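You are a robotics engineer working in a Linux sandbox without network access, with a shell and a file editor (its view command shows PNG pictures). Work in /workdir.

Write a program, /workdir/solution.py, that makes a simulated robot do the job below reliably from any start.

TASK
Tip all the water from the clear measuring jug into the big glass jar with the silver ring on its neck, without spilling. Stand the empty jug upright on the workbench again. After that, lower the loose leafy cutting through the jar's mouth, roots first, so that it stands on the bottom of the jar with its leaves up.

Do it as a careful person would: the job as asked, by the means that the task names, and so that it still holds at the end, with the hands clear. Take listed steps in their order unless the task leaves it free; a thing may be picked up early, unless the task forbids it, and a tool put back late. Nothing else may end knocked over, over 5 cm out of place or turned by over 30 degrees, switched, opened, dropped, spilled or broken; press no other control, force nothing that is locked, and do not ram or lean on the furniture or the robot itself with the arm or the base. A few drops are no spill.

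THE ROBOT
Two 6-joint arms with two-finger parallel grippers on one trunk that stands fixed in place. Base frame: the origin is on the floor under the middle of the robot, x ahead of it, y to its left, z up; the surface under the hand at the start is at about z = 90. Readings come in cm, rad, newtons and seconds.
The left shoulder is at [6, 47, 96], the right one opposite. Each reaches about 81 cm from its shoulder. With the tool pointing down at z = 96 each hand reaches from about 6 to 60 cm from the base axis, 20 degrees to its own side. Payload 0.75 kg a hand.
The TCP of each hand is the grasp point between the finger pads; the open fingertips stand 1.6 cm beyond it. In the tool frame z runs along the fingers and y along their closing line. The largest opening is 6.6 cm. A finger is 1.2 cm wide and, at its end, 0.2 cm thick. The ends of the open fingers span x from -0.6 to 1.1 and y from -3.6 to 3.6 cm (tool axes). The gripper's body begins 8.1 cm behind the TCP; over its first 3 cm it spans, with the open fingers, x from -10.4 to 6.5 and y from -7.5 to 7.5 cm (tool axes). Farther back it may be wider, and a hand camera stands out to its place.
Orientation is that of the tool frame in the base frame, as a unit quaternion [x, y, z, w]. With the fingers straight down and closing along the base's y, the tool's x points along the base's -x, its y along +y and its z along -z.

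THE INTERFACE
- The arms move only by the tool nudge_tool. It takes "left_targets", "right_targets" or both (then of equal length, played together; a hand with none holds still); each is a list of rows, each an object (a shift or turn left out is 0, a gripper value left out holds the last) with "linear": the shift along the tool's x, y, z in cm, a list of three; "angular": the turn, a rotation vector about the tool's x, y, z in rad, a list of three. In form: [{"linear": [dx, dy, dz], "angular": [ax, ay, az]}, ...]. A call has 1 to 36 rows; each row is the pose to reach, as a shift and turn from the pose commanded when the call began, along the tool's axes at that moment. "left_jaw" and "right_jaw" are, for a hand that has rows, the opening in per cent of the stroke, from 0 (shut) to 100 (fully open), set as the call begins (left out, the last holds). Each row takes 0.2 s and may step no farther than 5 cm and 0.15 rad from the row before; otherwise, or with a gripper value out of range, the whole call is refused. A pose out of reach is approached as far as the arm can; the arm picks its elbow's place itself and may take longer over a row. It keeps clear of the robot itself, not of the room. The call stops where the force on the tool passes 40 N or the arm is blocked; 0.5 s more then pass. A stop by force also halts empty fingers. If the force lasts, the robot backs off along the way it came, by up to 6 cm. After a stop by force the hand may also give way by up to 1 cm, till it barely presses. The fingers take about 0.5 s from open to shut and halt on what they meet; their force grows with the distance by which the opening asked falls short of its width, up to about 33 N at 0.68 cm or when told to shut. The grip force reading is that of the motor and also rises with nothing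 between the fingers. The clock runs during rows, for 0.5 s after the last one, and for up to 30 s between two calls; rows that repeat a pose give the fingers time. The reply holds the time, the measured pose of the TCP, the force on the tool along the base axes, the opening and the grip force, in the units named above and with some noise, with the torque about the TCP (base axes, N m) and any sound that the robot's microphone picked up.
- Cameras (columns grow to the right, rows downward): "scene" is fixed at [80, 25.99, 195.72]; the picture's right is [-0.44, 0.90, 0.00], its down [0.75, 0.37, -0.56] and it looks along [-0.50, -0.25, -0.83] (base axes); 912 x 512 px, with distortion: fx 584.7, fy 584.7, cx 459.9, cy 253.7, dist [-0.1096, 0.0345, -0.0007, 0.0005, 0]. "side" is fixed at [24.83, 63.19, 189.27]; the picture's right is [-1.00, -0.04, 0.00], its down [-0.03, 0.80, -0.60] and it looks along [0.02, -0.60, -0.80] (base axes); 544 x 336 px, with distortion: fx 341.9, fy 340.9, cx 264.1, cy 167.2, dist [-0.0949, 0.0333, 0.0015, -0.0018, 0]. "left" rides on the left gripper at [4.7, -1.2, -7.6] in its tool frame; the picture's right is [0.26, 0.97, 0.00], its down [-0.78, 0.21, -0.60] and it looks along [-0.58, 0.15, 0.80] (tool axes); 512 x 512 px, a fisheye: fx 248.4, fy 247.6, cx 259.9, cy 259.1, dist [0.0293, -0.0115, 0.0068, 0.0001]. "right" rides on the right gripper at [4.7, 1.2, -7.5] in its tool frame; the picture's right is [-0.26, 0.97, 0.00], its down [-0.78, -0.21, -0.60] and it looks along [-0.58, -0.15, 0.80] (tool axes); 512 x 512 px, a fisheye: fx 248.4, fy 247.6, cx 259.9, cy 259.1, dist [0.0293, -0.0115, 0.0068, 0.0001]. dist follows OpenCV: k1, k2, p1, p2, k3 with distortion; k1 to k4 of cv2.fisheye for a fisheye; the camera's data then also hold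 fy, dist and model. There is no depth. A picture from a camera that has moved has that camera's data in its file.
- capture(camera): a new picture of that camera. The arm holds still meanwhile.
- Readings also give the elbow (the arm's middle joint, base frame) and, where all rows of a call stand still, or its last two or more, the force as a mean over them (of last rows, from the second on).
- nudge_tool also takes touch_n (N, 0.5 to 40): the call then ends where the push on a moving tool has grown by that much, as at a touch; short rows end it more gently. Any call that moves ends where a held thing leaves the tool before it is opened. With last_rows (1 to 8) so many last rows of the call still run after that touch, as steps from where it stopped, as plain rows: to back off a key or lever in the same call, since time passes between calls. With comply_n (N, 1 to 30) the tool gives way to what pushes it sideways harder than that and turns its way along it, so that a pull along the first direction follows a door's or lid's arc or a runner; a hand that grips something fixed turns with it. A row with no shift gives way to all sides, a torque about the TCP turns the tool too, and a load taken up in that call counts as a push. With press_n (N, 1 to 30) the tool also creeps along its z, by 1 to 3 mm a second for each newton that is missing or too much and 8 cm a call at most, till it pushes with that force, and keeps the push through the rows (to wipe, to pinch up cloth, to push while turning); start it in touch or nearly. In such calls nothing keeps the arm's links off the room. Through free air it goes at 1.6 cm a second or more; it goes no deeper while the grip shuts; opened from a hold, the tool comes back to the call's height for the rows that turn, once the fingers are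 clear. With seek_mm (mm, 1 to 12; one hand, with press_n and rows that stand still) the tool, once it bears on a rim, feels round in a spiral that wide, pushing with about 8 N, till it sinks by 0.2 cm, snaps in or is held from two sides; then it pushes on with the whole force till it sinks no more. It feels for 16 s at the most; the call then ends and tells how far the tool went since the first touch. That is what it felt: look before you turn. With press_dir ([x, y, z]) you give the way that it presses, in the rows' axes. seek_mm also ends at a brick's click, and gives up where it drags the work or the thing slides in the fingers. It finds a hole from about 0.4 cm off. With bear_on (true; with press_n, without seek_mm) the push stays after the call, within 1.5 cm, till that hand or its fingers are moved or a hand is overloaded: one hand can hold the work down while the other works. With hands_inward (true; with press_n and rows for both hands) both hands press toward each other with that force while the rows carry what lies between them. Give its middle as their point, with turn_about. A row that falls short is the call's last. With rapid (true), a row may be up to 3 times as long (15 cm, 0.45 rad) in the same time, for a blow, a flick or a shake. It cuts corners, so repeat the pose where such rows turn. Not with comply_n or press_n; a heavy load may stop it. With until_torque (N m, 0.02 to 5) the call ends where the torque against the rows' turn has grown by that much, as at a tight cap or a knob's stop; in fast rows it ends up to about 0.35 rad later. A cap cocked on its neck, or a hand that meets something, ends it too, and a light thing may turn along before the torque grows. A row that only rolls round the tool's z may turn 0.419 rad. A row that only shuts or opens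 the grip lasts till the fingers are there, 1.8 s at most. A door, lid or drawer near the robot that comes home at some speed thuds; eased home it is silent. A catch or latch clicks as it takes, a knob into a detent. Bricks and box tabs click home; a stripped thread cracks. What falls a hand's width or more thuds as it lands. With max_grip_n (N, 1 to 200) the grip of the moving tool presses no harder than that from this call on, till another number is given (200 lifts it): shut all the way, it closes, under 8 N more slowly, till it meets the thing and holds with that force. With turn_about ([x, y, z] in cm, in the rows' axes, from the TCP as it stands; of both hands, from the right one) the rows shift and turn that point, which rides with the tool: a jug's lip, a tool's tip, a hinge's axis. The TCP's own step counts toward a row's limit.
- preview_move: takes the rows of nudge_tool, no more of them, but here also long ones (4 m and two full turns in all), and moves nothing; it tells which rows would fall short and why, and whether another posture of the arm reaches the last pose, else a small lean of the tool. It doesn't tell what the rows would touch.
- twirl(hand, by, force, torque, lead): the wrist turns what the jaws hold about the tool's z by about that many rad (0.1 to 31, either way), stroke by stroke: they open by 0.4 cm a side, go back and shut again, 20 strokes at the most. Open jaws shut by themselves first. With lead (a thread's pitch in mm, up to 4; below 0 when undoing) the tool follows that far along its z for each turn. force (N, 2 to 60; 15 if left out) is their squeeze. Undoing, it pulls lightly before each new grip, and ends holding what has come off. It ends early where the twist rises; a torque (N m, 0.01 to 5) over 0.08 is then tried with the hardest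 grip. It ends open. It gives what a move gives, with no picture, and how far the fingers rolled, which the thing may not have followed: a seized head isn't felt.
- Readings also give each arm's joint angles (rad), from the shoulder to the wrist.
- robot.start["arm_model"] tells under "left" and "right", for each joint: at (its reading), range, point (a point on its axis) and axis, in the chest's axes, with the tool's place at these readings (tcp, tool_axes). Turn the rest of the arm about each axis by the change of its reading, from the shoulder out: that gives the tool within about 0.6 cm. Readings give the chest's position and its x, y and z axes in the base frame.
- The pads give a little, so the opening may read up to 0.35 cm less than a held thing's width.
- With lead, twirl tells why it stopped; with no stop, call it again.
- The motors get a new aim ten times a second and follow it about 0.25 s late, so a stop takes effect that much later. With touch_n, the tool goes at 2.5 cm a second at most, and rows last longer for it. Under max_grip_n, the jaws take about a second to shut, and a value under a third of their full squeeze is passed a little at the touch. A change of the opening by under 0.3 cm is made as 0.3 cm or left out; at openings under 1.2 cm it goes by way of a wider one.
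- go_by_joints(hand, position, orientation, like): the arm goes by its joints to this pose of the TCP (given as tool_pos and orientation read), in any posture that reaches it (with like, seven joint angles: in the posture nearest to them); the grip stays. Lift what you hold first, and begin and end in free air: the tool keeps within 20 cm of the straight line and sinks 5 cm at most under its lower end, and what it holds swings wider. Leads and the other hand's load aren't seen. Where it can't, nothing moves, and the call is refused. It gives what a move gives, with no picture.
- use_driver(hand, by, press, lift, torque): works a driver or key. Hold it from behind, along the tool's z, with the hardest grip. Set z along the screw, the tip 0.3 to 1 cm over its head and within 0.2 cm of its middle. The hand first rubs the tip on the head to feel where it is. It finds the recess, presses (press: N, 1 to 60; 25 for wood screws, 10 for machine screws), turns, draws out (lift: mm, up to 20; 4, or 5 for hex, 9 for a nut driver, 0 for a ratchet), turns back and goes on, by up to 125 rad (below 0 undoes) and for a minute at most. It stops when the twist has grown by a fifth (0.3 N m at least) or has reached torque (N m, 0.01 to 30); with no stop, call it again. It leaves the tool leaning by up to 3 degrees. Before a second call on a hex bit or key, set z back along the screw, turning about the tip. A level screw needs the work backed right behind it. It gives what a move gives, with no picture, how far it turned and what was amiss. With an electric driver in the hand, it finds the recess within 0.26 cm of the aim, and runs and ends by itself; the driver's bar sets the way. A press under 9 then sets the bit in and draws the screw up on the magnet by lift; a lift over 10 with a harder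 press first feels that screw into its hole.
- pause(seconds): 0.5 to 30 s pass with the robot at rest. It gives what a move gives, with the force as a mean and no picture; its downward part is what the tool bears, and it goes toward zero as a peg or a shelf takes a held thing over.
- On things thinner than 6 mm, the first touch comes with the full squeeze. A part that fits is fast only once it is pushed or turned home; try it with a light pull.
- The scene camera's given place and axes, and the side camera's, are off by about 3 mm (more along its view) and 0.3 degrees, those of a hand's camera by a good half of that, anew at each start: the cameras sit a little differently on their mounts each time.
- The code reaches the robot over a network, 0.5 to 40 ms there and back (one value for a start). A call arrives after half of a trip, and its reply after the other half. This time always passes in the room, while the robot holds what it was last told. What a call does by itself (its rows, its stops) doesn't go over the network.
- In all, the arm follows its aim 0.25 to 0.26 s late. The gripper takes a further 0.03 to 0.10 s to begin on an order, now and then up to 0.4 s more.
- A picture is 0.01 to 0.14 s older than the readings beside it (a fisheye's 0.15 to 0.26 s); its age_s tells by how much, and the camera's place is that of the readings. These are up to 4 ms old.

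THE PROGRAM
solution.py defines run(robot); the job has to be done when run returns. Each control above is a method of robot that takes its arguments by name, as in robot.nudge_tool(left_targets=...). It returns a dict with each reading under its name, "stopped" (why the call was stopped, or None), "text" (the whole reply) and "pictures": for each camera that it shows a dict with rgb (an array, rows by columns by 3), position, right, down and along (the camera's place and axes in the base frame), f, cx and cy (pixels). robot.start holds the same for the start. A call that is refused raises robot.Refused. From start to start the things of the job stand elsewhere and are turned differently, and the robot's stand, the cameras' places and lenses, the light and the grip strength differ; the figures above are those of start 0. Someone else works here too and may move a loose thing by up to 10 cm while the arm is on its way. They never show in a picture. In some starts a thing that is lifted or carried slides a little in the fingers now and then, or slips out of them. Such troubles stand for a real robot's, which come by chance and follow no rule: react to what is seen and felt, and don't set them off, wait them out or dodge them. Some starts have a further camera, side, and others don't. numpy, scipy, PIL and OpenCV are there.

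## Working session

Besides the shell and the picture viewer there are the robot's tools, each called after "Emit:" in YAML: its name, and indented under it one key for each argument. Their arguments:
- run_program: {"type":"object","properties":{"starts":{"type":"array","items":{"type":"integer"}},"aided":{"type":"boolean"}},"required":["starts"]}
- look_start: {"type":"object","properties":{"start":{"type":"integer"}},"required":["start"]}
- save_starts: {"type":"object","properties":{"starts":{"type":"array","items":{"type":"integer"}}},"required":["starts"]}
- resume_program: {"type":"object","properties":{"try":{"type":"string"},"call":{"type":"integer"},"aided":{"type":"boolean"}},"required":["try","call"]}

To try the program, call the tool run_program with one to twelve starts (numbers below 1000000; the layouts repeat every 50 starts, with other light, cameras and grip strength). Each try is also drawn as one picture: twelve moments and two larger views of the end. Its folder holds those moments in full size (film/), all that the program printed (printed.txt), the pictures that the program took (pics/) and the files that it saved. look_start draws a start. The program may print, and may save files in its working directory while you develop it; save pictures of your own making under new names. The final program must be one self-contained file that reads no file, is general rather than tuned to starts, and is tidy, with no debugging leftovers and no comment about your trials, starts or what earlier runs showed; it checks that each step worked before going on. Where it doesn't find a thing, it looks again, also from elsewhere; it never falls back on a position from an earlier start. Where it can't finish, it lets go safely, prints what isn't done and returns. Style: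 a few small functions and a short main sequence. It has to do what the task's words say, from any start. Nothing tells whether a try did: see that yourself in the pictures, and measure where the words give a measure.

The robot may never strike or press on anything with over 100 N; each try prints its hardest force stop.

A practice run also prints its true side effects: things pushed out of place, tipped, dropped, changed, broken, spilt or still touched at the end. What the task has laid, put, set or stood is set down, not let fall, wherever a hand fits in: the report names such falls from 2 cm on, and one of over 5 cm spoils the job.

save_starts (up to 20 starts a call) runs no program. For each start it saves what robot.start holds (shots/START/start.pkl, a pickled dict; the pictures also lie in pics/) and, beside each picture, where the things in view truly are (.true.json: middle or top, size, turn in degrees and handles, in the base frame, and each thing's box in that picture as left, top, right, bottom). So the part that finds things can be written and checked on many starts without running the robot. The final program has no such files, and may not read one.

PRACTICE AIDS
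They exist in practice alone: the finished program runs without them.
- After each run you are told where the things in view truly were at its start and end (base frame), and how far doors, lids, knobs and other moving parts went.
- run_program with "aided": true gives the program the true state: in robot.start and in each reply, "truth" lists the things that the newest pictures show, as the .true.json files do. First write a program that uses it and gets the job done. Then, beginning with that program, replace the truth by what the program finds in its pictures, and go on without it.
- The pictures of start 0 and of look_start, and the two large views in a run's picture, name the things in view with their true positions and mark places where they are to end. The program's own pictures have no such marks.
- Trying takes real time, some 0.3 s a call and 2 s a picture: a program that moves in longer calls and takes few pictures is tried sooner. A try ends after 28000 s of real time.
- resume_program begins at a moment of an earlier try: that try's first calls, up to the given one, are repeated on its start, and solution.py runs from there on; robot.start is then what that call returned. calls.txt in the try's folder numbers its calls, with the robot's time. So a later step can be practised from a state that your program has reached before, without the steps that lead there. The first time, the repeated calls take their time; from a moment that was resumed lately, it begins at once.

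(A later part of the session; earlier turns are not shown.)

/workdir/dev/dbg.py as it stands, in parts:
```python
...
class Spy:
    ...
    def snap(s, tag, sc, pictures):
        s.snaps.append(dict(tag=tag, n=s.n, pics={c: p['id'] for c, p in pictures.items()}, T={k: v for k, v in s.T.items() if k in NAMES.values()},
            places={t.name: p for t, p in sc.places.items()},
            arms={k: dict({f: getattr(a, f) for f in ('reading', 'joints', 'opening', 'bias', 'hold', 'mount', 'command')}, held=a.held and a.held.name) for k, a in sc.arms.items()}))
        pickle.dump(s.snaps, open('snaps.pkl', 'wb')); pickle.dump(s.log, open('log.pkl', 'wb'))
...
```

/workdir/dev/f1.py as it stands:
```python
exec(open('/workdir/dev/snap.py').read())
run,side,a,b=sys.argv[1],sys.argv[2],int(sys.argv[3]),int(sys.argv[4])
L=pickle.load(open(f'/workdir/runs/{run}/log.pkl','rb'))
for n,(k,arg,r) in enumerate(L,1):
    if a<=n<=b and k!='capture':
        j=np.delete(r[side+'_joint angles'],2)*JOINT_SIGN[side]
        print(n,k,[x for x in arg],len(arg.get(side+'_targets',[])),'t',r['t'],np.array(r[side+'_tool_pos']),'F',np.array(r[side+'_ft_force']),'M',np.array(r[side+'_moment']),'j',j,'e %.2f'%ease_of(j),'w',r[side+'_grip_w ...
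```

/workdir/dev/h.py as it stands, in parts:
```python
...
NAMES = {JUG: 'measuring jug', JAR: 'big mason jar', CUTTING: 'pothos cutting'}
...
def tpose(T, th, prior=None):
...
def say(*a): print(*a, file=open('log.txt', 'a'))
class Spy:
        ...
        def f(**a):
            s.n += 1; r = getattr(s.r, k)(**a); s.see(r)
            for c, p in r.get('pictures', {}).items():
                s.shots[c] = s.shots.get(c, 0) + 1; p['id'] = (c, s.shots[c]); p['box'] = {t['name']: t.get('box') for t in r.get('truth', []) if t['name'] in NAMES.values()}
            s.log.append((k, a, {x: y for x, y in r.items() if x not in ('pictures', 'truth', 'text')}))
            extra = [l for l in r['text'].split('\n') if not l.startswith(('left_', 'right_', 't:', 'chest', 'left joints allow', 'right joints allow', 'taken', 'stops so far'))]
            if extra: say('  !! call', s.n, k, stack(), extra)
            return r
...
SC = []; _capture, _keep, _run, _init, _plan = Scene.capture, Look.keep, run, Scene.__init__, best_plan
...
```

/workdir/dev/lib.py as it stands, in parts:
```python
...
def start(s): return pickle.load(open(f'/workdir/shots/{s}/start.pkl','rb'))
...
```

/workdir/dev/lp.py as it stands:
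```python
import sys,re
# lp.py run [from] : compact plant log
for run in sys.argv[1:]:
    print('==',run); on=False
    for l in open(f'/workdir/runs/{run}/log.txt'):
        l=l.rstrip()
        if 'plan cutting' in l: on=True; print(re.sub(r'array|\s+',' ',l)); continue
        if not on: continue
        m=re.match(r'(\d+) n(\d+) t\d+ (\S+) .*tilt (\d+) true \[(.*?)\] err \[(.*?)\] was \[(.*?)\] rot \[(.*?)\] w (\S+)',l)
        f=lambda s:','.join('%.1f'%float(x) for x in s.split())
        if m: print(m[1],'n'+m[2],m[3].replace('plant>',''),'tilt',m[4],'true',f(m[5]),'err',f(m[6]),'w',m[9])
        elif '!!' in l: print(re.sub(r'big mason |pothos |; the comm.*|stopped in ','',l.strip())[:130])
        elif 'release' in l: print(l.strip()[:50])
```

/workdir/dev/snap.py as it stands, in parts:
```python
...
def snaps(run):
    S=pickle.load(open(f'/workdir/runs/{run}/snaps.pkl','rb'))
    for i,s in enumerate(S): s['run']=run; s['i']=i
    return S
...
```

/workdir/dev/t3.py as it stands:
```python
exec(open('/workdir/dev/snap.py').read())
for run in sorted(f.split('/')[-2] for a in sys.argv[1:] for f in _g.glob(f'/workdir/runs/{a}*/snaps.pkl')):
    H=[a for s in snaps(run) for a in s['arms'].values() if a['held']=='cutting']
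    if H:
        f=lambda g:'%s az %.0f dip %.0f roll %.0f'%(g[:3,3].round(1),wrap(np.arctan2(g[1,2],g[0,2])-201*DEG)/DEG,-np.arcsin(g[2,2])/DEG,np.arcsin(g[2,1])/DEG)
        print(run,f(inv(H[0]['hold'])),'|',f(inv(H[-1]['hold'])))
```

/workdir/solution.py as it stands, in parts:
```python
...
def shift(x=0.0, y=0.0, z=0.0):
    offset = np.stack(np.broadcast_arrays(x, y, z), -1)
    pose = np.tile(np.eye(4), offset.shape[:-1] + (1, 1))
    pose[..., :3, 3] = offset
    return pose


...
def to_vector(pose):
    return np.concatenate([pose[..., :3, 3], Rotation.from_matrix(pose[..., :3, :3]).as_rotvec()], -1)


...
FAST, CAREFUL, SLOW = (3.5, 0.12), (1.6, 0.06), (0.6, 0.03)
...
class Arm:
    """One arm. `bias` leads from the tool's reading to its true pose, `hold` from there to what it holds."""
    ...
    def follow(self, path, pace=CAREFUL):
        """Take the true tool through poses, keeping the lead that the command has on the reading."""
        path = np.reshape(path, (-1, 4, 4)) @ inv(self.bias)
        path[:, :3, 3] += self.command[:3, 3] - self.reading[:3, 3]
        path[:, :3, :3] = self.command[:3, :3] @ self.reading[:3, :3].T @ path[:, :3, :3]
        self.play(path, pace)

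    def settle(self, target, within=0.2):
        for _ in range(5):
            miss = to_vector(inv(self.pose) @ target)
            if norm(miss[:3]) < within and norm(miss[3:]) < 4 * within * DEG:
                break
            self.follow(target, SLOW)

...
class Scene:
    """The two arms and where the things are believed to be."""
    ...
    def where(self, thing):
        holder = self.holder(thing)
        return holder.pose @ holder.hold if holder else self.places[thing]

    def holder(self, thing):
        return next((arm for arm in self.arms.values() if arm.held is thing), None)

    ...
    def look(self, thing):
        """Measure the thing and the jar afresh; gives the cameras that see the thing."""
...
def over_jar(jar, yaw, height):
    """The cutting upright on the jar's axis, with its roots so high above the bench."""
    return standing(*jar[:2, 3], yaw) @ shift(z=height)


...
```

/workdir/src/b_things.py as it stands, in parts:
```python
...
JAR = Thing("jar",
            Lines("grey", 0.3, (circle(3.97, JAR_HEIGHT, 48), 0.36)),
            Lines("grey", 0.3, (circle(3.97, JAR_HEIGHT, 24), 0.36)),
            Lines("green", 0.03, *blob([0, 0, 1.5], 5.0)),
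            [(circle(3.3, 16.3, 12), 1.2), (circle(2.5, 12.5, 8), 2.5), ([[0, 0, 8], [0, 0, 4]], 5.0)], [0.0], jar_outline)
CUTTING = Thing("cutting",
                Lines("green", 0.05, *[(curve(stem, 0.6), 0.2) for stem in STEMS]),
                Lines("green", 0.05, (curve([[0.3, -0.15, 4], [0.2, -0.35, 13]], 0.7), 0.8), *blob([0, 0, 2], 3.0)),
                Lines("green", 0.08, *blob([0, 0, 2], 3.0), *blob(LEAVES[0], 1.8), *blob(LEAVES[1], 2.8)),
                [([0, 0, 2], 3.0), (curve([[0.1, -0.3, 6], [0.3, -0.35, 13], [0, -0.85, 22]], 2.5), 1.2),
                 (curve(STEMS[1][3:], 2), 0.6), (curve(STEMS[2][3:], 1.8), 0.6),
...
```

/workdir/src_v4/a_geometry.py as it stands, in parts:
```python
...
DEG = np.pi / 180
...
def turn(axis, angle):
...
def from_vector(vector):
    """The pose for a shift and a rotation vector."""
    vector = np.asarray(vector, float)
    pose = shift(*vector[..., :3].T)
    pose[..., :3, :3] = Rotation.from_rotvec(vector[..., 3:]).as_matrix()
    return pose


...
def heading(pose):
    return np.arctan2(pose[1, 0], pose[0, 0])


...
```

```bash
cd /workdir && python dev/lp.py 016_start7 016_start14 | cut -c1-130 | grep -v "^ plan" | head -90; python dev/t3.py 016
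```

```text
== 016_start7
23 n171 fetch tilt 1 true -9.7,-33.5,5.5 err -0.1,-0.3,-0.0 w 0.0
24 n177 fetch tilt 0 true -9.5,-33.2,5.9 err -0.2,-0.3,0.1 w 0.0
25 n182 fetch tilt 4 true -3.6,-15.1,7.8 err 0.1,0.0,0.0 w 0.0
26 n187 fetch tilt 3 true -0.6,1.2,20.2 err 0.3,-0.1,-0.2 w 0.0
27 n195 plant tilt 2 true 0.1,-0.7,19.0 err 0.1,0.6,-0.1 w 0.0
28 n200 plant tilt 2 true -0.5,-0.8,17.9 err 0.4,0.8,0.1 w 0.0
29 n209 plant tilt 3 true 0.2,-0.0,17.7 err -0.0,-0.0,-0.3 w 0.0
!! moved 212 jar [43.3, 2.6, 98.7] 167.0 -> [44.3, 3.1, 99.1] 167.0 tilt 7
30 n218 plant tilt 12 true 2.3,1.2,17.9 err -1.3,-0.5,-1.3 w 0.0
!! moved 219 jar [44.5, 3.2, 99.2] 167.0 -> [43.3, 2.6, 98.7] 168.0 tilt 0
31 n227 let_go>set_down tilt 2 true -9.5,-33.8,1.7 err -0.0,-0.1,0.3 w 0.0
release cutting est z 0.35 true -0.299999999999997
!! moved 232 cutting [33.9, -35.6, 103.8] 66.0 -> [33.9, -35.3, 103.9] 66.0 tilt 0
38 n275 fetch tilt 1 true -9.8,-32.6,5.6 err -0.1,-0.5,-0.2 w 0.18
39 n281 fetch tilt 0 true -9.6,-32.6,5.8 err -0.3,-0.7,-0.2 w 0.18
!! call 282 nudge_tool plant>fetch ['row 10 (right hand): the held thing left the tool
release cutting est z 6.17 true -0.299999999999997
!! moved 283 cutting [35.1, -31.4, 105.5] 64.0 -> [38.7, -16.3, 103.9] -125.0 tilt 0
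46 n327 fetch tilt 6 true -6.1,-21.6,4.7 err -0.0,0.2,-0.1 w 0.0
47 n333 fetch tilt 6 true -6.3,-21.6,5.1 err -0.1,-0.6,-0.3 w 0.0
48 n338 fetch tilt 2 true -2.5,-9.0,20.9 err -0.2,-0.1,-0.4 w 0.0
49 n343 fetch tilt 0 true 0.1,0.3,19.8 err -0.1,-0.0,-0.2 w 0.0
50 n352 plant tilt 0 true 0.1,0.0,19.0 err -0.2,-0.1,-0.2 w 0.0
51 n358 plant tilt 0 true 0.1,0.0,18.2 err -0.1,-0.1,-0.2 w 0.0
52 n367 plant tilt 1 true 0.1,0.4,17.4 err -0.1,-0.1,-0.2 w 0.0
53 n376 plant tilt 1 true 0.4,-0.4,17.3 err -0.0,0.0,-0.1 w 0.0
54 n385 plant tilt 0 true 0.3,-0.1,17.0 err -0.1,0.0,-0.1 w 0.0
55 n391 plant tilt 1 true 0.3,0.1,16.2 err -0.3,0.0,-0.1 w 0.0
56 n396 plant tilt 1 true 0.4,0.2,15.3 err -0.3,-0.1,-0.2 w 0.0
57 n401 plant tilt 1 true 0.4,-0.1,14.6 err -0.2,-0.0,-0.2 w 0.0
58 n406 plant tilt 0 true -0.5,0.0,7.1 err -0.2,0.1,-0.2 w 0.0
59 n411 set_down tilt 1 true -0.1,-0.6,4.1 err -0.1,-0.1,-0.1 w 0.0
release cutting est z 0.39 true 0.2999999999999971
!! moved 420 cutting [42.5, 7.0, 104.4] -105.0 -> [42.8, 7.3, 104.3] -107.0 tilt 0
== 016_start14
23 n172 fetch tilt 1 true 5.4,-25.4,5.3 err 0.4,-0.4,-0.5 w 0.18
24 n179 fetch tilt 0 true 5.7,-25.5,5.7 err 0.2,-0.2,-0.4 w 0.18
25 n184 fetch tilt 3 true 1.5,-12.0,15.9 err 0.3,0.0,-0.1 w 0.18
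26 n189 fetch tilt 1 true 0.2,-0.0,19.6 err 0.1,-0.1,0.1 w 0.18
27 n196 plant tilt 1 true -0.1,-0.4,18.5 err -0.0,0.2,0.1 w 0.18
28 n201 plant tilt 1 true -0.1,-0.1,17.8 err 0.1,-0.0,-0.1 w 0.18
29 n210 plant tilt 1 true 0.2,-0.1,17.3 err 0.1,-0.0,-0.1 w 0.18
!! moved 212 jar [33.1, 6.1, 98.7] -49.0 -> [33.4, 6.0, 98.8] -49.0 tilt 2
!! moved 213 jar [33.4, 6.0, 98.8] -49.0 -> [33.8, 6.5, 99.0] -49.0 tilt 6
!! moved 215 jar [34.0, 6.6, 99.1] -49.0 -> [33.1, 6.0, 98.7] -48.0 tilt 0
30 n219 plant tilt 16 true 3.4,4.2,18.6 err -0.0,-0.0,-0.1 w 0.18
31 n228 plant tilt 1 true -0.5,0.7,18.8 err -0.0,-0.1,-0.2 w 0.18
32 n233 plant tilt 0 true -0.2,0.1,18.9 err 0.1,-0.2,-0.1 w 0.18
33 n241 plant tilt 1 true -0.2,0.1,17.9 err 0.1,-0.1,-0.1 w 0.18
34 n250 plant tilt 1 true 0.2,-0.1,17.5 err -0.1,-0.1,-0.2 w 0.18
!! moved 252 jar [33.1, 6.0, 98.7] -48.0 -> [34.4, 5.7, 99.1] -48.0 tilt 8
!! moved 253 jar [34.4, 5.7, 99.1] -48.0 -> [34.7, 5.7, 99.2] -49.0 tilt 10
35 n259 plant tilt 10 true 1.6,-0.3,17.4 err -1.1,0.3,-0.8 w 0.18
!! moved 260 jar [34.6, 5.7, 99.2] -49.0 -> [33.2, 6.1, 98.7] -49.0 tilt 0
!! call 261 nudge_tool let_go ['right hand out of reach, approached as far as the arm can: row 3 (row 3: the arm is stretched; sho
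!! moved 262 jar [33.2, 6.1, 98.7] -49.0 -> [33.5, 5.7, 98.7] -38.0 tilt 0
36 n268 let_go>set_down tilt 18 true 10.4,-23.4,5.5 err 0.1,-0.2,-0.1 w 0.18
release cutting est z -0.10 true -0.20000000000000
!! moved 276 cutting [34.8, -22.7, 103.9] 13.0 -> [34.7, -22.2, 103.9] 14.0 tilt 0
43 n326 fetch tilt 1 true 4.3,-24.4,5.0 err 0.0,0.1,-0.3 w 0.18
44 n333 fetch tilt 1 true 4.2,-24.3,5.4 err 0.2,-0.1,-0.2 w 0.18
45 n338 fetch tilt 5 true -1.6,-11.3,17.1 err 0.4,-0.1,-0.1 w 0.18
46 n343 fetch tilt 1 true -0.8,0.1,19.7 err 0.1,-0.1,0.0 w 0.18
47 n352 plant tilt 1 true -0.1,-0.1,18.1 err 0.2,-0.1,-0.1 w 0.18
48 n358 plant tilt 1 true 0.1,-0.2,17.9 err 0.1,0.1,-0.1 w 0.18
49 n367 plant tilt 1 true 0.1,-0.1,17.4 err 0.2,-0.1,-0.0 w 0.18
!! moved 369 jar [33.7, 5.6, 98.8] -38.0 -> [34.9, 5.8, 99.2] -38.0 tilt 9
!! moved 371 jar [35.0, 5.8, 99.2] -38.0 -> [33.4, 5.8, 98.7] -37.0 tilt 0
50 n376 plant tilt 13 true 4.0,1.9,18.0 err -0.0,-0.0,0.0 w 0.18
51 n382 plant tilt 2 true 0.1,0.6,19.4 err 0.0,0.0,-0.1 w 0.18
52 n387 plant tilt 0 true 0.2,0.1,18.9 err -0.1,0.1,0.0 w 0.18
53 n395 plant tilt 0 true 0.1,-0.1,18.0 err 0.1,-0.0,-0.1 w 0.18
54 n404 plant tilt 2 true 0.5,-0.1,17.5 err -0.0,-0.1,-0.1 w 0.18
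!! moved 405 jar [33.4, 5.8, 98.7] -37.0 -> [33.7, 5.7, 98.8] -37.0 tilt 2
55 n409 plant tilt 4 true 0.8,-0.3,17.5 err -0.2,0.1,-0.2 w 0.18
56 n414 plant tilt 3 true 0.8,-0.3,17.4 err -0.2,0.1,-0.2 w 0.18
!! moved 415 jar [33.8, 5.6, 98.9] -37.0 -> [33.4, 5.8, 98.7] -37.0 tilt 0
57 n423 plant tilt 2 true 0.2,0.2,18.9 err 0.1,0.0,-0.1 w 0.18
58 n429 plant tilt 0 true 0.1,-0.3,18.0 err -0.0,0.0,-0.1 w 0.18
59 n438 plant tilt 0 true -0.0,-0.3,17.4 err 0.1,0.1,-0.1 w 0.18
!! moved 440 jar [33.6, 5.8, 98.8] -37.0 -> [34.4, 6.0, 99.1] -37.0 tilt 7
!! moved 443 jar [34.5, 6.1, 99.1] -37.0 -> [34.1, 6.0, 99.0] -36.0 tilt 5
60 n447 plant tilt 9 true 1.8,1.4,17.7 err -0.6,-0.3,-0.6 w 0.18
!! moved 448 jar [34.1, 6.0, 99.0] -36.0 -> [33.4, 5.7, 98.7] -36.0 tilt 0
61 n453 plant tilt 1 true 1.0,1.3,19.6 err 0.0,-0.1,-0.1 w 0.18
62 n460 plant tilt 1 true -0.1,-0.3,18.7 err 0.1,0.1,-0.0 w 0.18
63 n466 plant tilt 0 true -0.0,0.0,18.0 err -0.0,-0.1,-0.2 w 0.18
64 n475 plant tilt 1 true 0.4,0.0,17.6 err 0.2,-0.1,-0.1 w 0.18
!! moved 476 jar [33.4, 5.7, 98.7] -36.0 -> [33.8, 5.6, 98.9] -36.0 tilt 3
016_start0 [-8.6 -3.1 20.4] az 168 dip -10 roll -0 | [-8.7 -2.6 20.6] az 169 dip -10 roll -2
016_start10 [-0.1 -1.1 21. ] az 15 dip 2 roll -0 | [-0.3 -1.  20.7] az 11 dip 2 roll -1
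016_start14 [-8.8 -3.  20.2] az 168 dip 20 roll -0 | [-1.4 -1.6 22.1] az 10 dip 9 roll 0
016_start15 [-0.3 -0.9 20.8] az -30 dip 12 roll -0 | [-0.6 -1.  20.9] az -15 dip 15 roll -3
016_start16 [-0.2 -1.  21. ] az 30 dip 22 roll 1 | [-0. -1. 21.] az 28 dip 24 roll 1
016_start17 [-0.2 -1.2 21. ] az 30 dip 12 roll 0 | [-1.  -1.7 20.9] az 10 dip 13 roll -3
016_start18 [-0.2 -0.9 20.9] az 0 dip 12 roll 0 | [-0.2 -1.  20.9] az -23 dip 13 roll -4
016_start19 [-0.2 -0.8 21. ] az -30 dip 2 roll -0 | [-1.  -0.9 22.7] az -5 dip 3 roll -4
016_start20 [-0.2 -0.9 21. ] az -30 dip 2 roll 0 | [-0.2 -0.9 20.8] az -57 dip 2 roll -6
016_start21 [-0.1 -1.1 20.8] az 45 dip 12 roll -0 | [-0.1 -1.2 20.8] az 50 dip 12 roll 4
016_start22 [ 0.1 -1.1 21.2] az 90 dip 12 roll 0 | [ 0.1 -1.1 20.9] az 106 dip 11 roll 7
016_start7 [-8.6 -3.  20.3] az 168 dip 20 roll 0 | [-0.1 -1.  21. ] az -49 dip 8 roll -6
```

```bash
cd /workdir && cat > dev/g2.py <<'E'
exec(open('/workdir/dev/snap.py').read())
# per held-cutting look: TCP in the cutting's frame, opening, force
for run in sorted(f.split('/')[-2] for a in sys.argv[1:] for f in _g.glob(f'/workdir/runs/{a}*/snaps.pkl')):
    S=snaps(run); L=pickle.load(open(f'/workdir/runs/{run}/log.pkl','rb')); out=[]
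    for s in S:
        for k,a in s['arms'].items():
            if a['held']=='cutting':
                g=inv(a['hold']); out.append('%.1f'%(g[2,3] if g[0,3]>-5 else -np.arcsin(g[2,2])/DEG))
                side=k
    if not out: continue
    n0=min(s['n'] for s in S if s['arms'][side]['held']=='cutting')
    W=[(n,r[side+'_grip_width'],r[side+'_gripper_force']) for n,(k,a,r) in enumerate(L,1) if n>n0-7 and side+'_gripper_force' in r]
    W=[w for w in W if w[1]<1.5]
    print(run[4:],' '.join(out),'| w',sorted({w[1] for w in W}),'F %.0f..%.0f'%(min(w[2] for w in W),max(w[2] for w in W)))
E
python dev/g2.py 014 015 016 | cut -c1-260
```

```text
start0 5.1 4.7 4.6 4.1 3.3 3.7 4.1 1.5 | w [0.16] F 33..34
start1 21.2 20.9 20.9 20.9 20.9 20.9 20.9 20.9 | w [0.0] F 22..24
start29 21.0 21.0 20.9 20.9 20.9 20.8 20.8 21.0 | w [0.0] F 18..19
start6 21.0 20.8 20.7 20.8 20.8 20.8 20.8 20.6 | w [0.2] F 32..34
start9 -10.0 -7.9 -6.0 -7.7 -8.4 -8.3 -7.9 -9.0 | w [0.0, 0.03] F 32..34
start11 21.4 21.4 21.5 21.5 21.5 21.5 21.5 21.5 | w [0.0] F 22..23
start12 21.3 21.0 21.0 21.1 21.0 21.0 21.0 21.0 | w [0.0] F 27..28
start13 5.5 4.7 4.0 4.4 5.0 4.9 4.8 6.0 | w [0.18] F 27..27
start14 19.8 21.0 21.5 22.6 22.0 22.1 35.3 35.7 5.0 4.9 4.7 4.2 3.8 1.0 | w [0.0, 0.18] F 20..26
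start2 20.8 21.0 21.0 21.1 21.2 21.3 21.3 21.2 | w [0.0] F 19..21
start26 21.1 20.8 20.9 20.8 20.9 20.8 20.8 20.8 | w [0.0] F 25..26
start3 21.1 20.9 20.9 21.1 21.0 21.0 21.0 21.0 | w [0.0] F 25..26
start4 21.2 20.9 20.9 20.9 20.9 20.9 20.9 21.0 | w [0.0] F 21..22
start5 21.1 20.9 20.9 20.9 21.0 21.0 21.1 21.1 | w [0.21, 0.23] F 32..34
start8 21.1 20.9 20.9 20.8 20.9 20.9 20.8 20.8 | w [0.0] F 21..22
start0 -9.8 -8.6 -9.5 -9.8 -9.9 -9.8 -9.7 -9.9 -9.7 -9.7 -9.4 -9.6 | w [0.0] F 32..33
start10 21.0 21.0 20.7 | w [0.0, 0.21] F 21..27
start14 20.4 21.0 21.2 19.5 19.0 19.1 19.5 19.5 31.8 34.5 34.7 34.7 35.7 41.4 5.2 4.8 4.6 -0.1 -0.8 -0.9 -1.3 -0.6 9.4 11.4 11.9 12.1 13.6 14.9 16.4 16.7 17.2 17.7 25.3 26.6 26.8 26.7 27.8 37.7 33.2 33.5 33.7 33.9 20.8 20.7 20.7 20.8 20.6 20.8 20.9 20.9 20.9 2
start15 20.8 20.7 20.8 20.8 20.8 20.8 20.8 20.9 20.8 20.8 20.9 20.9 | w [0.0] F 22..24
start16 21.0 21.1 21.1 21.1 21.1 21.1 21.1 21.1 21.0 21.0 | w [0.0] F 27..28
start17 21.0 20.7 20.8 20.9 20.8 20.8 20.8 20.9 20.9 20.9 | w [0.21, 0.23] F 32..34
start18 20.9 21.0 21.1 21.1 21.1 21.1 21.2 21.2 21.1 21.1 20.9 21.0 21.0 20.9 20.9 20.9 20.8 20.8 20.9 20.9 20.9 | w [0.0] F 26..29
start19 21.0 20.9 20.6 21.2 21.5 21.2 20.9 20.7 21.3 21.7 21.8 21.9 21.7 21.3 21.4 21.4 21.5 21.6 21.5 21.5 22.6 22.7 22.7 22.7 22.7 22.7 | w [0.0] F 23..25
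start20 21.0 21.4 21.6 22.3 22.6 22.7 22.7 22.8 22.7 22.7 20.9 20.8 20.8 | w [0.0] F 24..25
start21 20.8 20.9 20.9 20.9 20.9 20.9 20.9 20.8 20.8 20.8 20.8 20.8 | w [0.0] F 21..23
start22 21.2 21.0 21.0 21.0 21.1 21.0 21.0 21.0 21.0 20.9 | w [0.0] F 20..21
start7 19.8 19.6 20.5 19.0 19.6 19.3 19.2 21.6 31.4 4.9 5.8 20.9 20.9 20.9 20.9 20.9 21.0 21.0 21.0 21.0 20.9 20.9 21.0 21.0 21.0 | w [0.0, 0.18] F 23..29
```

```bash
cd /workdir && cat > dev/m1.py <<'E'
exec(open('/workdir/dev/snap.py').read())
# true offset of the roots from the jar's axis, in the cutting's axes, near the mouth
for run in sorted(f.split('/')[-2] for a in sys.argv[1:] for f in _g.glob(f'/workdir/runs/{a}*/snaps.pkl')):
    out=[]
    for s in snaps(run):
        for k,a in s['arms'].items():
            if a['held']=='cutting':
                t=s['T'][NAMES[CUTTING]]; j=s['T'][NAMES[JAR]]
                tr=tpose(s['T'],CUTTING,a['reading']@a['bias']@a['hold']); rel=tr[:3,3]-tpose(s['T'],JAR)[:3,3]
                if norm(rel[:2])<3 and 12<rel[2]<17.8 and t['tilt']<3 and j['tilt']<1:
                    o=turn('z',-heading(tr))[:3,:3]@rel; out.append('(%.1f %.1f) %.1f'%tuple(o))
    if out: print(run,' | '.join(out))
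E
python dev/m1.py 016; sed -n '/n2[0-3][0-9]/p' runs/016_start16/log.txt | cut -c1-60 | head -12
```

```text
016_start0 (-0.1 0.2) 17.4 | (-0.2 -0.1) 16.3 | (0.1 -0.1) 15.5 | (-0.1 0.2) 14.7
016_start14 (-0.0 -0.5) 17.8 | (-0.0 0.2) 17.4 | (-0.3 -0.1) 17.4 | (0.1 -0.1) 17.5 | (0.1 0.4) 17.5 | (-0.1 -0.2) 17.4 | (0.3 -0.0) 17.6 | (-0.0 0.2) 17.5 | (-0.4 0.1) 17.4 | (-0.2 0.2) 17.5 | (-0.3 0.1) 17.5 | (-0.2 0.1) 16.3 | (0.0 -0.1) 15.5 | (0.1 0.1) 14.7
016_start15 (0.0 0.3) 17.3 | (-0.0 0.3) 16.2 | (-0.1 0.4) 15.2 | (0.0 0.2) 14.4
016_start16 (0.0 -0.0) 17.4 | (0.1 -0.1) 14.1
016_start17 (-0.1 0.1) 17.3
016_start18 (0.2 0.6) 17.6 | (-0.4 0.3) 13.8 | (0.4 -0.1) 17.2 | (-0.1 -0.1) 16.0 | (0.3 0.2) 15.4 | (-0.2 0.1) 14.5
016_start19 (-0.2 0.5) 17.3 | (-0.1 0.2) 17.4 | (-0.5 0.2) 17.8 | (-0.4 0.1) 17.3 | (-0.1 0.5) 17.0 | (-0.1 0.3) 17.1 | (-0.2 0.4) 16.4 | (-0.5 0.4) 15.4 | (-0.2 0.4) 14.5
016_start20 (0.0 0.5) 17.0 | (-0.1 -0.1) 16.1 | (0.2 0.3) 15.6
016_start21 (0.1 0.1) 17.3 | (-0.2 -0.1) 16.2 | (-0.0 0.2) 15.4 | (-0.1 0.1) 14.6
016_start22 (0.2 0.2) 17.4
016_start7 (-0.4 -0.1) 17.4 | (0.4 0.5) 17.4 | (0.0 0.3) 17.0 | (-0.3 0.1) 16.1 | (-0.3 0.2) 15.2 | (0.3 0.3) 14.7
28 n200 t297 plant jar/s:0.98*1.0 jar/l:0.99*1.0 cut/s:0.99*
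29 n209 t306 plant jar/s:1.00*1.0 jar/l:1.00*1.0 cut/s:1.00*
30 n218 t316 plant jar/s:0.98*1.0 jar/l:1.00*1.0 cut/s:1.00*
31 n223 t320 plant jar/s:1.00*1.0 jar/l:0.95*1.0 jar/r:0.93*
32 n228 t324 plant>set_down jar/s:1.00*0.7 jar/l:0.86*1.0 ja
```

```bash
cd /workdir && cat > dev/x1.py <<'E'

def resume(robot, run, i):
    s = pickle.load(open(f'/workdir/runs/{run}/snaps.pkl', 'rb'))[i]; BY = {t.name: t for t in NAMES}
    robot.start.setdefault('pictures', {}); spy = Spy(robot); spy.T.update(s['T'])
    sc = Scene.__new__(Scene); sc.robot = spy; sc.arms = {}; sc.places = {BY[k]: v for k, v in s['places'].items()}; sc.tried = []; sc.eye = np.array([80, 26, 195.7]); SC.append(sc)
    for k, d in s['arms'].items():
        a = Arm.__new__(Arm); a.__dict__.update(d); a.side = k; a.robot = spy; a.held = BY.get(d['held']); a.slipped = False; a.haste = 1.0; a.gape = 2.1; a.trail = []; a.first_hold = a.hold; sc.arms[k] = a
    return sc
def run(robot):
    sc = resume(robot, '016_start16', 28); arm = sc.holder(CUTTING); sc.look(CUTTING); yaw = heading(sc.where(CUTTING))
    def go(x, y, z):
        arm.settle(over_jar(sc.places[JAR], yaw, z) @ shift(x, y) @ inv(arm.hold)); sc.look(CUTTING)
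        T = sc.robot.T; est = sc.where(CUTTING); tr = tpose(T, CUTTING, est); R = turn('z', -yaw)[:3, :3]
        say('PROBE', np.array([x, y, z]), 'est', R @ (est - sc.places[JAR])[:3, 3], 'true', R @ (tr - tpose(T, JAR))[:3, 3], 'tilt', T[NAMES[CUTTING]]['tilt'], T[NAMES[JAR]]['tilt'])
    go(0, 0, 18.2); go(0, 0, 17.2); go(0, 0, 16.3)
    for z in 16.3, 14.6:
        for a in np.arange(0, 360, 30) * DEG:
            go(0, 0, z); go(1.2 * np.cos(a), 1.2 * np.sin(a), z)
E
(cat src/*.py; echo CHEAT=0; cat dev/h.py dev/x1.py) > solution.py; sed -n 196,204p runs/016_start16/calls.txt | cut -c1-120
```

```text
196 295.7 s nudge_tool
197 296.7 s pause
198 296.7 s capture
199 296.8 s capture
200 296.8 s capture
201 299.9 s nudge_tool
202 301.0 s nudge_tool
203 302.1 s nudge_tool
204 303.5 s nudge_tool
```

Emit:
resume_program:
  try: "016_start16"
  call: 200
  aided: true

```text
start 16: the program crashed; ended at 322 s after 28 calls; force stops 1, the hardest at 40 N; side effects: big cutting is still touched; picture: runs/017_start16/film.png
truly, at the start (base frame, cm): measuring jug middle [33.0, 14.8, 97.2], turned 179.0 degrees; big mason jar middle [29.8, -8.7, 98.7], turned 50.0 degrees; workbench top top [58.5, -18.0, 90.0], turned -90.0 degrees; pothos cutting middle [32.5, -29.2, 103.9], turned 113.0 degrees; mason jar top [29.8, -8.7, 90.4], turned 50.0 degrees; bottle opener middle [35.5, 60.4, 90.6], turned -146.0 degrees; pliers middle [51.4, -44.1, 90.8], turned -90.0 degrees; case clip middle [47.8, 62.1, 91.3], turned to -0.0 degrees (shut 0.0, open 90.0); kitchen scale tare button middle [53.9, 31.5, 91.9], slid to -0.0 (shut 0.0, open 0.2); sponge middle [58.0, -53.5, 91.6]; 9 mm heat-shrink tube middle [56.2, 57.9, 90.6], turned -90.0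 degrees; 9 mm heat-shrink tube middle [56.1, 58.9, 90.6], turned -90.0 degrees; second drone motor middle [51.7, -26.2, 91.9], turned to -0.0 degrees (shut 0.0, open 360.0); 9 mm heat-shrink tube middle [56.1, 59.9, 90.6], turned -90.0 degrees; 9 mm heat-shrink tube middle [56.2, 60.9, 90.6], turned -90.0 degrees; jar ring middle [29.8, -8.7, 106.6], turned 50.0 degrees
truly, at the end (base frame, cm): measuring jug middle [33.3, 14.9, 97.2], turned 179.0 degrees; big mason jar middle [29.8, -8.7, 98.7], turned 50.0 degrees; workbench top top [58.5, -18.0, 90.0], turned -90.0 degrees; pothos cutting middle [34.8, -8.7, 121.3], turned 153.0 degrees; mason jar top [29.8, -8.7, 90.4], turned 50.0 degrees; jar ring middle [29.8, -8.7, 106.6], turned 50.0 degrees; red battery lead middle [59.8, 12.6, 100.0]; black battery lead middle [60.3, 12.5, 100.3]; pack C yellow plug middle [60.0, 16.8, 101.0], turned 5.0 degrees; wire offcut middle [52.6, 11.8, 90.1], turned -60.0 degrees; second drone motor middle [51.7, -8.7, 91.9], turned to -0.0 degrees (shut 0.0, open 360.0); pack C white balance plug middle [61.0, 14.8, 97.8], turned 0.0 degrees; wire offcut middle [53.8, 9.3, 90.1], turned -110.0 degrees; battery pack middle [60.0, 10.0, 93.7], turned -90.0 degrees; clockwise orange propeller middle [56.2, -0.6, 90.4], turned -90.0 degrees; pack checker middle [56.2, 20.0, 91.3], turned -90.0 degrees
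truly, parts that move: case clip turns from 0 (shut) to 90 (open) degrees: -0 at the start, -0 to -0 on the way, -0 at the end; kitchen scale tare button slides from 0 (shut) to 2 (open) mm: -0 at the start, -0 to -0 on the way, -0 at the end; second drone motor turns from 0 (shut) to 360 (open) degrees: -0 at the start, -0 to -0 on the way, -0 at the end; second drone motor turns from 0 (shut) to 360 (open) degrees: -0 at the start, -0 to -0 on the way, -0 at the end; second drone motor turns from 0 (shut) to 360 (open) degrees: -0 at the start, -0 to -0 on the way, -0 at the end; second drone motor turns from 0 (shut) to 360 (open) degrees: -0 at the start, -0 to -0 on the way, -0 at the end
Traceback (most recent call last):
  File "solution.py", line 1243, in run
    go(0, 0, z); go(1.2 * np.cos(a), 1.2 * np.sin(a), z)
    ~~^^^^^^^^^
  File "solution.py", line 1237, in go
    arm.settle(over_jar(sc.places[JAR], yaw, z) @ shift(x, y) @ inv(arm.hold)); sc.look(CUTTING)
    ~~~~~~~~~~^^^^^^^^^^^^^^^^^^^^^^^^^^^^^^^^^^^^^^^^^^^^^^^^^^^^^^^^^^^^^^^^
  File "solution.py", line 571, in settle
    self.follow(target, SLOW)
    ~~~~~~~~~~~^^^^^^^^^^^^^^
  File "solution.py", line 564, in follow
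    self.play(path, pace)
    ~~~~~~~~~^^^^^^^^^^^^
  File "solution.py", line 557, in play
    self.send(part)
    ~~~~~~~~~^^^^^^
  File "solution.py", line 552, in send
    raise Trouble(f"the {self.side} arm was stopped: {reply['stopped']}")
<run_path>.Trouble: the right arm was stopped: stopped in row 4 (right hand): the force on the tool passed its limit at 40 N (the readings are from after the stop); the commanded pose is now the measured one
```

```bash
cd /workdir && grep "PROBE\|!!" runs/017_start16/log.txt | cut -c1-170; python dev/f1.py 017_start16 right 1 40 | cut -c1-170; python dev/f1.py 016_start16 right 196 220 | cut -c1-170
```

```text
PROBE [ 0.   0.  18.2] est [-0.02  0.16 18.17] true [-0.02  0.23 18.3 ] tilt 0 0
PROBE [ 0.   0.  17.2] est [-0.02 -0.14 17.22] true [ 0.11 -0.19 17.41] tilt 1 0
PROBE [ 0.   0.  16.3] est [ 0.06 -0.28 17.17] true [ 0.03 -0.2  17.29] tilt 2 0
  !! call 28 nudge_tool  ['stopped in row 4 (right hand): the force on the tool passed its limit at 40 N (the readings are from after the stop); the commanded pose is now
1 pause ['seconds'] 0 t 297.9 [ 31.13  -8.8  128.81] F [ 2.7 14.9  9.7] M [-0.13  0.22 -0.12] j [ 1.32 -0.07  1.29 -0.93  1.17  1.01] e 1.28 w 0.0 27.2
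5 nudge_tool ['right_targets'] 3 t 300.1 [ 31.24  -8.91 129.05] F [-0.8  0.2 -7.8] M [-0.07  0.   -0.12] j [ 1.31 -0.07  1.29 -0.93  1.17  1.  ] e 1.26 w 0.0 27.4
6 pause ['seconds'] 0 t 301.1 [ 31.25  -8.93 129.08] F [ 0.4  3.8 -1.7] M [-0.17  0.16 -0.27] j [ 1.31 -0.07  1.28 -0.93  1.17  1.  ] e 1.26 w 0.0 27.9
10 nudge_tool ['right_targets'] 4 t 303.8 [ 31.35  -8.81 128.17] F [ 3.5 15.5 11.5] M [-0.24  0.42 -0.18] j [ 1.31 -0.08  1.33 -0.95  1.13  1.05] e 1.42 w 0.0 27.1
11 pause ['seconds'] 0 t 304.8 [ 31.36  -8.82 128.17] F [ 3.6 15.5 10.9] M [-0.19  0.28 -0.19] j [ 1.31 -0.08  1.34 -0.95  1.13  1.05] e 1.44 w 0.0 27.1
15 nudge_tool ['right_targets'] 4 t 307.5 [ 31.17  -9.22 128.12] F [ 2.8 14.  14.5] M [-0.09  0.08 -0.31] j [ 1.31 -0.1   1.37 -0.96  1.11  1.07] e 1.56 w 0.0 27.7
16 nudge_tool ['right_targets'] 4 t 308.9 [ 31.18  -9.23 128.13] F [1.8 2.4 5.7] M [ 0.24 -0.15  0.25] j [ 1.31 -0.11  1.39 -0.96  1.1   1.07] e 1.61 w 0.0 28.0
17 nudge_tool ['right_targets'] 4 t 310.2 [ 31.22  -9.27 128.12] F [-0.2  6.8 16.6] M [-0.06  0.05 -0.22] j [ 1.31 -0.11  1.39 -0.96  1.1   1.06] e 1.61 w 0.0 27.3
18 nudge_tool ['right_targets'] 4 t 311.5 [ 31.21  -9.33 128.13] F [-3.2 -6.3 12.1] M [ 0.11 -0.15  0.04] j [ 1.31 -0.11  1.39 -0.96  1.1   1.07] e 1.60 w 0.0 27.3
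19 nudge_tool ['right_targets'] 4 t 312.8 [ 31.2   -9.27 128.14] F [ -4.1 -15.2   6.9] M [ 0.32 -0.36  0.27] j [ 1.31 -0.11  1.38 -0.95  1.11  1.06] e 1.57 w 0.0 27.1
20 pause ['seconds'] 0 t 313.9 [ 31.21  -9.26 128.14] F [ -4.7 -13.8   7.4] M [ 0.2  -0.25  0.17] j [ 1.31 -0.11  1.38 -0.95  1.11  1.06] e 1.56 w 0.0 27.7
196 nudge_tool ['right_targets'] 4 t 295.7 [ 31.12  -8.75 128.82] F [ 3.4 17.2 13.3] M [-0.17  0.28 -0.2 ] j [ 1.32 -0.07  1.29 -0.93  1.17  1.01] e 1.27 w 0.0 26.9
197 pause ['seconds'] 0 t 296.7 [ 31.12  -8.77 128.82] F [ 3.3 15.2 11.4] M [-0.12  0.23 -0.13] j [ 1.32 -0.07  1.29 -0.93  1.17  1.01] e 1.27 w 0.0 27.0
201 nudge_tool ['right_targets'] 4 t 299.9 [ 31.27  -8.83 128.19] F [ 3.7 14.6 11.9] M [-0.01  0.25  0.15] j [ 1.31 -0.08  1.33 -0.94  1.14  1.04] e 1.41 w 0.0 26.7
202 nudge_tool ['right_targets'] 3 t 301.0 [ 31.32  -9.11 128.17] F [ 3.3 14.9 13. ] M [-0.12  0.31 -0.21] j [ 1.31 -0.09  1.35 -0.96  1.13  1.06] e 1.47 w 0.0 27.5
203 nudge_tool ['right_targets'] 3 t 302.1 [ 31.23  -9.13 128.15] F [ 1.4  1.  -0.7] M [ 0.36 -0.37  0.2 ] j [ 1.31 -0.09  1.35 -0.96  1.14  1.05] e 1.48 w 0.0 27.2
204 nudge_tool ['right_targets'] 3 t 303.5 [ 31.06  -9.24 128.11] F [-2.2 -4.3 -1.5] M [-0.17  0.   -0.29] j [ 1.31 -0.09  1.34 -0.94  1.15  1.03] e 1.44 w 0.0 27.1
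205 nudge_tool ['right_targets'] 3 t 304.6 [ 31.09  -9.09 128.26] F [ 0.3 -1.8  4.1] M [-0.16  0.28 -0.23] j [ 1.32 -0.09  1.34 -0.94  1.14  1.04] e 1.44 w 0.0 27.4
206 pause ['seconds'] 0 t 305.6 [ 31.13  -8.99 128.2 ] F [-1.6 -3.2  3.1] M [-0.2   0.3  -0.21] j [ 1.32 -0.09  1.34 -0.94  1.14  1.04] e 1.44 w 0.0 27.6
210 nudge_tool ['right_targets'] 4 t 308.2 [ 31.33  -9.03 128.21] F [ 1.3  5.8 17.3] M [0.03 0.18 0.15] j [ 1.32 -0.09  1.36 -0.98  1.13  1.08] e 1.50 w 0.0 27.5
211 nudge_tool ['right_targets'] 4 t 309.6 [ 31.27  -9.18 128.21] F [ 1.8  4.8 22.5] M [0.26 0.05 0.19] j [ 1.32 -0.09  1.36 -0.99  1.14  1.09] e 1.50 w 0.0 27.1
212 nudge_tool ['right_targets'] 5 t 311.1 [ 31.24  -9.23 128.19] F [ 1.1  8.5 32.6] M [ 0.1  -0.11 -0.14] j [ 1.32 -0.09  1.36 -0.99  1.15  1.09] e 1.51 w 0.0 27.0
213 nudge_tool ['right_targets'] 5 t 312.6 [ 31.04  -7.83 123.95] F [1.3 0.  6.4] M [ 0.11 -0.29  0.23] j [ 1.32 -0.04  1.39 -0.93  1.16  1.07] e 1.61 w 0.0 27.1
214 nudge_tool ['right_targets'] 8 t 314.8 [ 31.34  -7.82 124.69] F [  0.6   0.3 -10. ] M [0.05 0.08 0.23] j [ 1.32 -0.04  1.38 -0.96  1.15  1.07] e 1.59 w 0.0 27.7
215 pause ['seconds'] 0 t 315.8 [ 31.36  -7.82 124.77] F [ 1.   0.7 -7.6] M [0.1  0.04 0.2 ] j [ 1.32 -0.04  1.38 -0.96  1.15  1.07] e 1.59 w 0.0 27.1
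219 nudge_tool ['right_targets'] 7 t 319.1 [ 31.47  -9.22 118.59] F [ 4.6 16.7  6. ] M [-0.13  0.18 -0.28] j [ 1.33 -0.09  1.66 -1.11  1.08  1.41] e 2.73 w 0.0 27.2
220 pause ['seconds'] 0 t 320.1 [ 31.46  -9.23 118.57] F [ 3.6 16.5  5.5] M [-0.15  0.17 -0.27] j [ 1.33 -0.09  1.66 -1.11  1.08  1.41] e 2.74 w 0.0 27.3
```

```bash
cd /workdir && cat > dev/m2.py <<'E'
exec(open('/workdir/dev/snap.py').read())
# old-style descents: hand motion per call in the cutting's axes, starting from the true offset
for run in sorted(f.split('/')[-2] for a in sys.argv[1:] for f in _g.glob(f'/workdir/runs/{a}*/snaps.pkl')):
    S=snaps(run); L=pickle.load(open(f'/workdir/runs/{run}/log.pkl','rb'))
    for s,nx in zip(S,S[1:]):
        for k,a in s['arms'].items():
            if a['held']=='cutting' and s['tag']=='plant' and nx['n']-s['n']==8:
                b=nx['arms'][k]; b=b if nx['arms'][k]['held'] else a
                tr=tpose(s['T'],CUTTING,a['reading']@a['bias']@a['hold']); tj=tpose(s['T'],JAR)[:3,3]
                if tr[2,3]-90<17.5: continue
                H=inv(a['reading'])@tr; R=turn('z',-heading(tr))[:3,:3]; out=['(%.1f %.1f) %.1f'%tuple(R@(tr[:3,3]-tj))]
                for kk,arg,r in L[s['n']:s['n']+4]:
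                    p=from_vector(np.r_[r[k+'_tool_pos'],Rotation.from_quat(r[k+'_orientation']).as_rotvec()])@H
                    out.append('(%.1f %.1f) %.1f F%.0f'%(*(R@(p[:3,3]-tj)),r[k+'_ft_force'][2]))
                print(run,' | '.join(out))
E
python dev/m2.py 013 014 015
```

```text
013_start0 (0.1 0.6) 18.3 | (-0.0 0.9) 17.2 F12 | (-0.3 0.8) 14.3 F0 | (-0.2 0.9) 13.8 F-6 | (-0.1 0.7) 14.1 F-7
013_start1 (0.1 0.2) 18.6 | (0.2 0.2) 14.2 F13 | (0.2 0.2) 14.3 F-5 | (0.1 0.1) 15.2 F-13 | (0.0 0.2) 15.4 F-0
013_start29 (-0.6 0.4) 19.2 | (-0.6 0.5) 18.6 F-4 | (-0.5 0.6) 18.5 F9 | (-0.5 0.7) 18.4 F-0 | (-0.6 0.6) 18.5 F-6
013_start29 (-0.3 0.6) 18.6 | (-1.0 0.3) 17.3 F22 | (0.4 0.4) 13.7 F2 | (-0.1 0.4) 14.2 F-9 | (-0.5 0.3) 14.6 F-5
013_start29 (-0.2 -0.5) 19.5 | (-0.6 -0.7) 17.3 F21 | (0.3 -0.5) 14.1 F4 | (-0.1 -0.5) 14.3 F6 | (0.1 -0.6) 14.6 F-8
014_start0 (-0.3 0.5) 18.9 | (-0.5 0.6) 17.8 F8 | (-0.5 0.4) 16.6 F7 | (-0.5 -0.0) 15.6 F7 | (-0.6 0.2) 14.1 F5
014_start1 (0.3 0.5) 19.0 | (0.0 0.4) 18.1 F13 | (0.2 0.5) 16.5 F10 | (0.2 0.4) 15.8 F10 | (0.3 0.4) 14.2 F7
014_start29 (-0.6 0.6) 19.4 | (-0.8 0.6) 17.8 F10 | (-0.7 0.5) 17.3 F13 | (-0.8 0.3) 17.3 F14 | (-0.3 0.5) 13.7 F4
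014_start6 (-0.2 0.6) 18.4 | (-0.2 0.5) 17.5 F7 | (-0.3 0.4) 15.9 F8 | (-0.2 0.5) 15.1 F8 | (-0.2 0.5) 14.2 F8
014_start9 (0.0 0.4) 18.8 | (-0.1 0.7) 17.7 F6 | (-0.1 0.7) 16.7 F6 | (0.1 0.6) 16.1 F4 | (-0.2 0.6) 14.8 F6
015_start11 (-0.6 0.3) 19.1 | (-0.6 0.5) 17.8 F16 | (-0.3 0.6) 16.7 F14 | (-0.6 0.5) 15.6 F12 | (-0.5 0.5) 14.2 F11
015_start12 (-0.3 0.7) 18.9 | (-0.2 0.6) 16.7 F8 | (-0.3 0.9) 15.9 F7 | (-0.1 0.7) 15.9 F7 | (0.0 0.4) 14.2 F6
015_start13 (-0.2 0.5) 18.9 | (-0.2 0.6) 17.3 F6 | (-0.1 0.5) 16.3 F6 | (-0.2 0.7) 14.6 F6 | (-0.2 0.7) 13.9 F5
015_start14 (-0.5 0.2) 18.5 | (-0.2 0.1) 17.8 F13 | (-0.1 0.4) 17.5 F13 | (-0.1 0.2) 16.7 F10 | (-0.4 0.2) 14.3 F10
015_start2 (-0.0 0.2) 19.0 | (-0.2 0.2) 16.8 F10 | (-0.4 0.3) 16.0 F10 | (-0.2 0.3) 15.8 F9 | (-0.0 0.1) 14.4 F8
015_start26 (-0.1 0.5) 18.5 | (-0.2 0.4) 18.3 F11 | (0.0 0.1) 16.6 F9 | (-0.0 0.2) 15.6 F10 | (0.0 0.2) 14.5 F9
015_start3 (-0.5 0.9) 18.8 | (-0.6 0.9) 16.8 F9 | (-0.3 0.5) 16.4 F10 | (-0.4 0.7) 15.9 F10 | (-0.8 0.8) 14.5 F6
015_start4 (-0.4 0.2) 18.8 | (-0.3 0.3) 17.3 F11 | (-0.3 0.2) 16.1 F12 | (-0.2 0.2) 15.7 F11 | (-0.1 0.1) 14.2 F9
015_start5 (-0.2 0.6) 18.9 | (-0.1 0.5) 16.8 F10 | (0.1 0.4) 15.7 F10 | (-0.2 0.5) 15.6 F9 | (0.1 0.8) 14.1 F7
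015_start8 (-0.2 0.6) 18.7 | (0.3 0.5) 18.2 F12 | (-0.0 0.4) 17.4 F14 | (-0.3 0.1) 17.3 F20 | (-0.2 1.0) 13.5 F8
```

```bash
cd /workdir && python - <<'E'
s=open('dev/x1.py').read()
s=s[:s.index("    def go(")]+'''    def go(x, y, z, n=3):
        target = over_jar(sc.places[JAR], yaw, z) @ shift(x - 0.1, y + 0.55) @ inv(arm.hold)
        for _ in range(n):
            miss = to_vector(inv(arm.pose) @ target)
            if norm(miss[:3]) > .15 or norm(miss[3:]) > .6 * DEG: arm.follow(target, SLOW)
        sc.look(CUTTING)
        T = sc.robot.T; est = sc.where(CUTTING); tr = tpose(T, CUTTING, est); R = turn('z', -yaw)[:3, :3]
        say('PROBE', np.array([x, y, z]), 'est', R @ (est - sc.places[JAR])[:3, 3], 'true', R @ (tr - tpose(T, JAR))[:3, 3], 'tilt', T[NAMES[CUTTING]]['tilt'], T[NAMES[JAR]]['tilt'], T[NAMES[JAR]]['centre'])
    go(0, 0, 18.2); go(0, 0, 18.2); go(0, 0, 17.2, 1); go(0, 0, 16.3, 1)
    for z in 16.3, 14.6:
        for a in np.arange(0, 360, 30) * DEG:
            go(0, 0, z); go(1.0 * np.cos(a), 1.0 * np.sin(a), z, 2)
'''
open('dev/x1.py','w').write(s)
E
(cat src/*.py; echo CHEAT=0; cat dev/h.py dev/x1.py) > solution.py
```

```text
(no output)
```

Emit:
resume_program:
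  try: "016_start16"
  call: 200
  aided: true

```text
start 16: the program crashed; ended at 344 s after 53 calls; force stops 1, the hardest at 40 N; side effects: big cutting is still touched; picture: runs/018_start16/film.png
truly, at the start (base frame, cm): measuring jug middle [33.0, 14.8, 97.2], turned 179.0 degrees; big mason jar middle [29.8, -8.7, 98.7], turned 50.0 degrees; workbench top top [58.5, -18.0, 90.0], turned -90.0 degrees; pothos cutting middle [32.5, -29.2, 103.9], turned 113.0 degrees; mason jar top [29.8, -8.7, 90.4], turned 50.0 degrees; bottle opener middle [35.5, 60.4, 90.6], turned -146.0 degrees; pliers middle [51.4, -44.1, 90.8], turned -90.0 degrees; case clip middle [47.8, 62.1, 91.3], turned to -0.0 degrees (shut 0.0, open 90.0); kitchen scale tare button middle [53.9, 31.5, 91.9], slid to -0.0 (shut 0.0, open 0.2); sponge middle [58.0, -53.5, 91.6]; 9 mm heat-shrink tube middle [56.2, 57.9, 90.6], turned -90.0 degrees; 9 mm heat-shrink tube middle [56.1, 58.9, 90.6], turned -90.0 degrees; second drone motor middle [51.7, -26.2, 91.9], turned to -0.0 degrees (shut 0.0, open 360.0); 9 mm heat-shrink tube middle [56.1, 59.9, 90.6], turned -90.0 degrees; 9 mm heat-shrink tube middle [56.2, 60.9, 90.6], turned -90.0 degrees; jar ring middle [29.8, -8.7, 106.6], turned 50.0 degrees
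truly, at the end (base frame, cm): measuring jug middle [33.3, 14.9, 97.2], turned 179.0 degrees; big mason jar middle [28.3, -5.6, 98.7], turned 47.0 degrees; workbench top top [58.5, -18.0, 90.0], turned -90.0 degrees; pothos cutting middle [32.8, -5.9, 121.5], turned 162.0 degrees; mason jar top [28.3, -5.6, 90.4], turned 47.0 degrees; jar ring middle [28.3, -5.6, 106.6], turned 47.0 degrees; red battery lead middle [59.8, 12.6, 100.0]; black battery lead middle [60.3, 12.5, 100.3]; pack C yellow plug middle [60.0, 16.8, 101.0], turned 5.0 degrees; wire offcut middle [52.6, 11.8, 90.1], turned -60.0 degrees; pack C white balance plug middle [61.0, 14.8, 97.8], turned 0.0 degrees; wire offcut middle [53.8, 9.3, 90.1], turned -110.0 degrees; second drone motor middle [51.7, -8.7, 91.9], turned to -0.0 degrees (shut 0.0, open 360.0); battery pack middle [60.0, 10.0, 93.7], turned -90.0 degrees; clockwise orange propeller middle [56.2, -0.6, 90.4], turned -90.0 degrees; pack checker middle [56.2, 20.0, 91.3], turned -90.0 degrees
truly, parts that move: case clip turns from 0 (shut) to 90 (open) degrees: -0 at the start, -0 to -0 on the way, -0 at the end; kitchen scale tare button slides from 0 (shut) to 2 (open) mm: -0 at the start, -0 to -0 on the way, -0 at the end; second drone motor turns from 0 (shut) to 360 (open) degrees: -0 at the start, -0 to -0 on the way, -0 at the end; second drone motor turns from 0 (shut) to 360 (open) degrees: -0 at the start, -0 to -0 on the way, -0 at the end; second drone motor turns from 0 (shut) to 360 (open) degrees: -0 at the start, -0 to -0 on the way, -0 at the end
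Traceback (most recent call last):
  File "solution.py", line 1247, in run
    go(0, 0, z); go(1.0 * np.cos(a), 1.0 * np.sin(a), z, 2)
    ~~^^^^^^^^^
  File "solution.py", line 1240, in go
    if norm(miss[:3]) > .15 or norm(miss[3:]) > .6 * DEG: arm.follow(target, SLOW)
                                                          ~~~~~~~~~~^^^^^^^^^^^^^^
  File "solution.py", line 564, in follow
    self.play(path, pace)
    ~~~~~~~~~^^^^^^^^^^^^
  File "solution.py", line 557, in play
    self.send(part)
    ~~~~~~~~~^^^^^^
  File "solution.py", line 552, in send
    raise Trouble(f"the {self.side} arm was stopped: {reply['stopped']}")
<run_path>.Trouble: the right arm was stopped: stopped in row 4 (right hand): the force on the tool passed its limit at 40 N (the readings are from after the stop); the commanded pose is now the measured one
```

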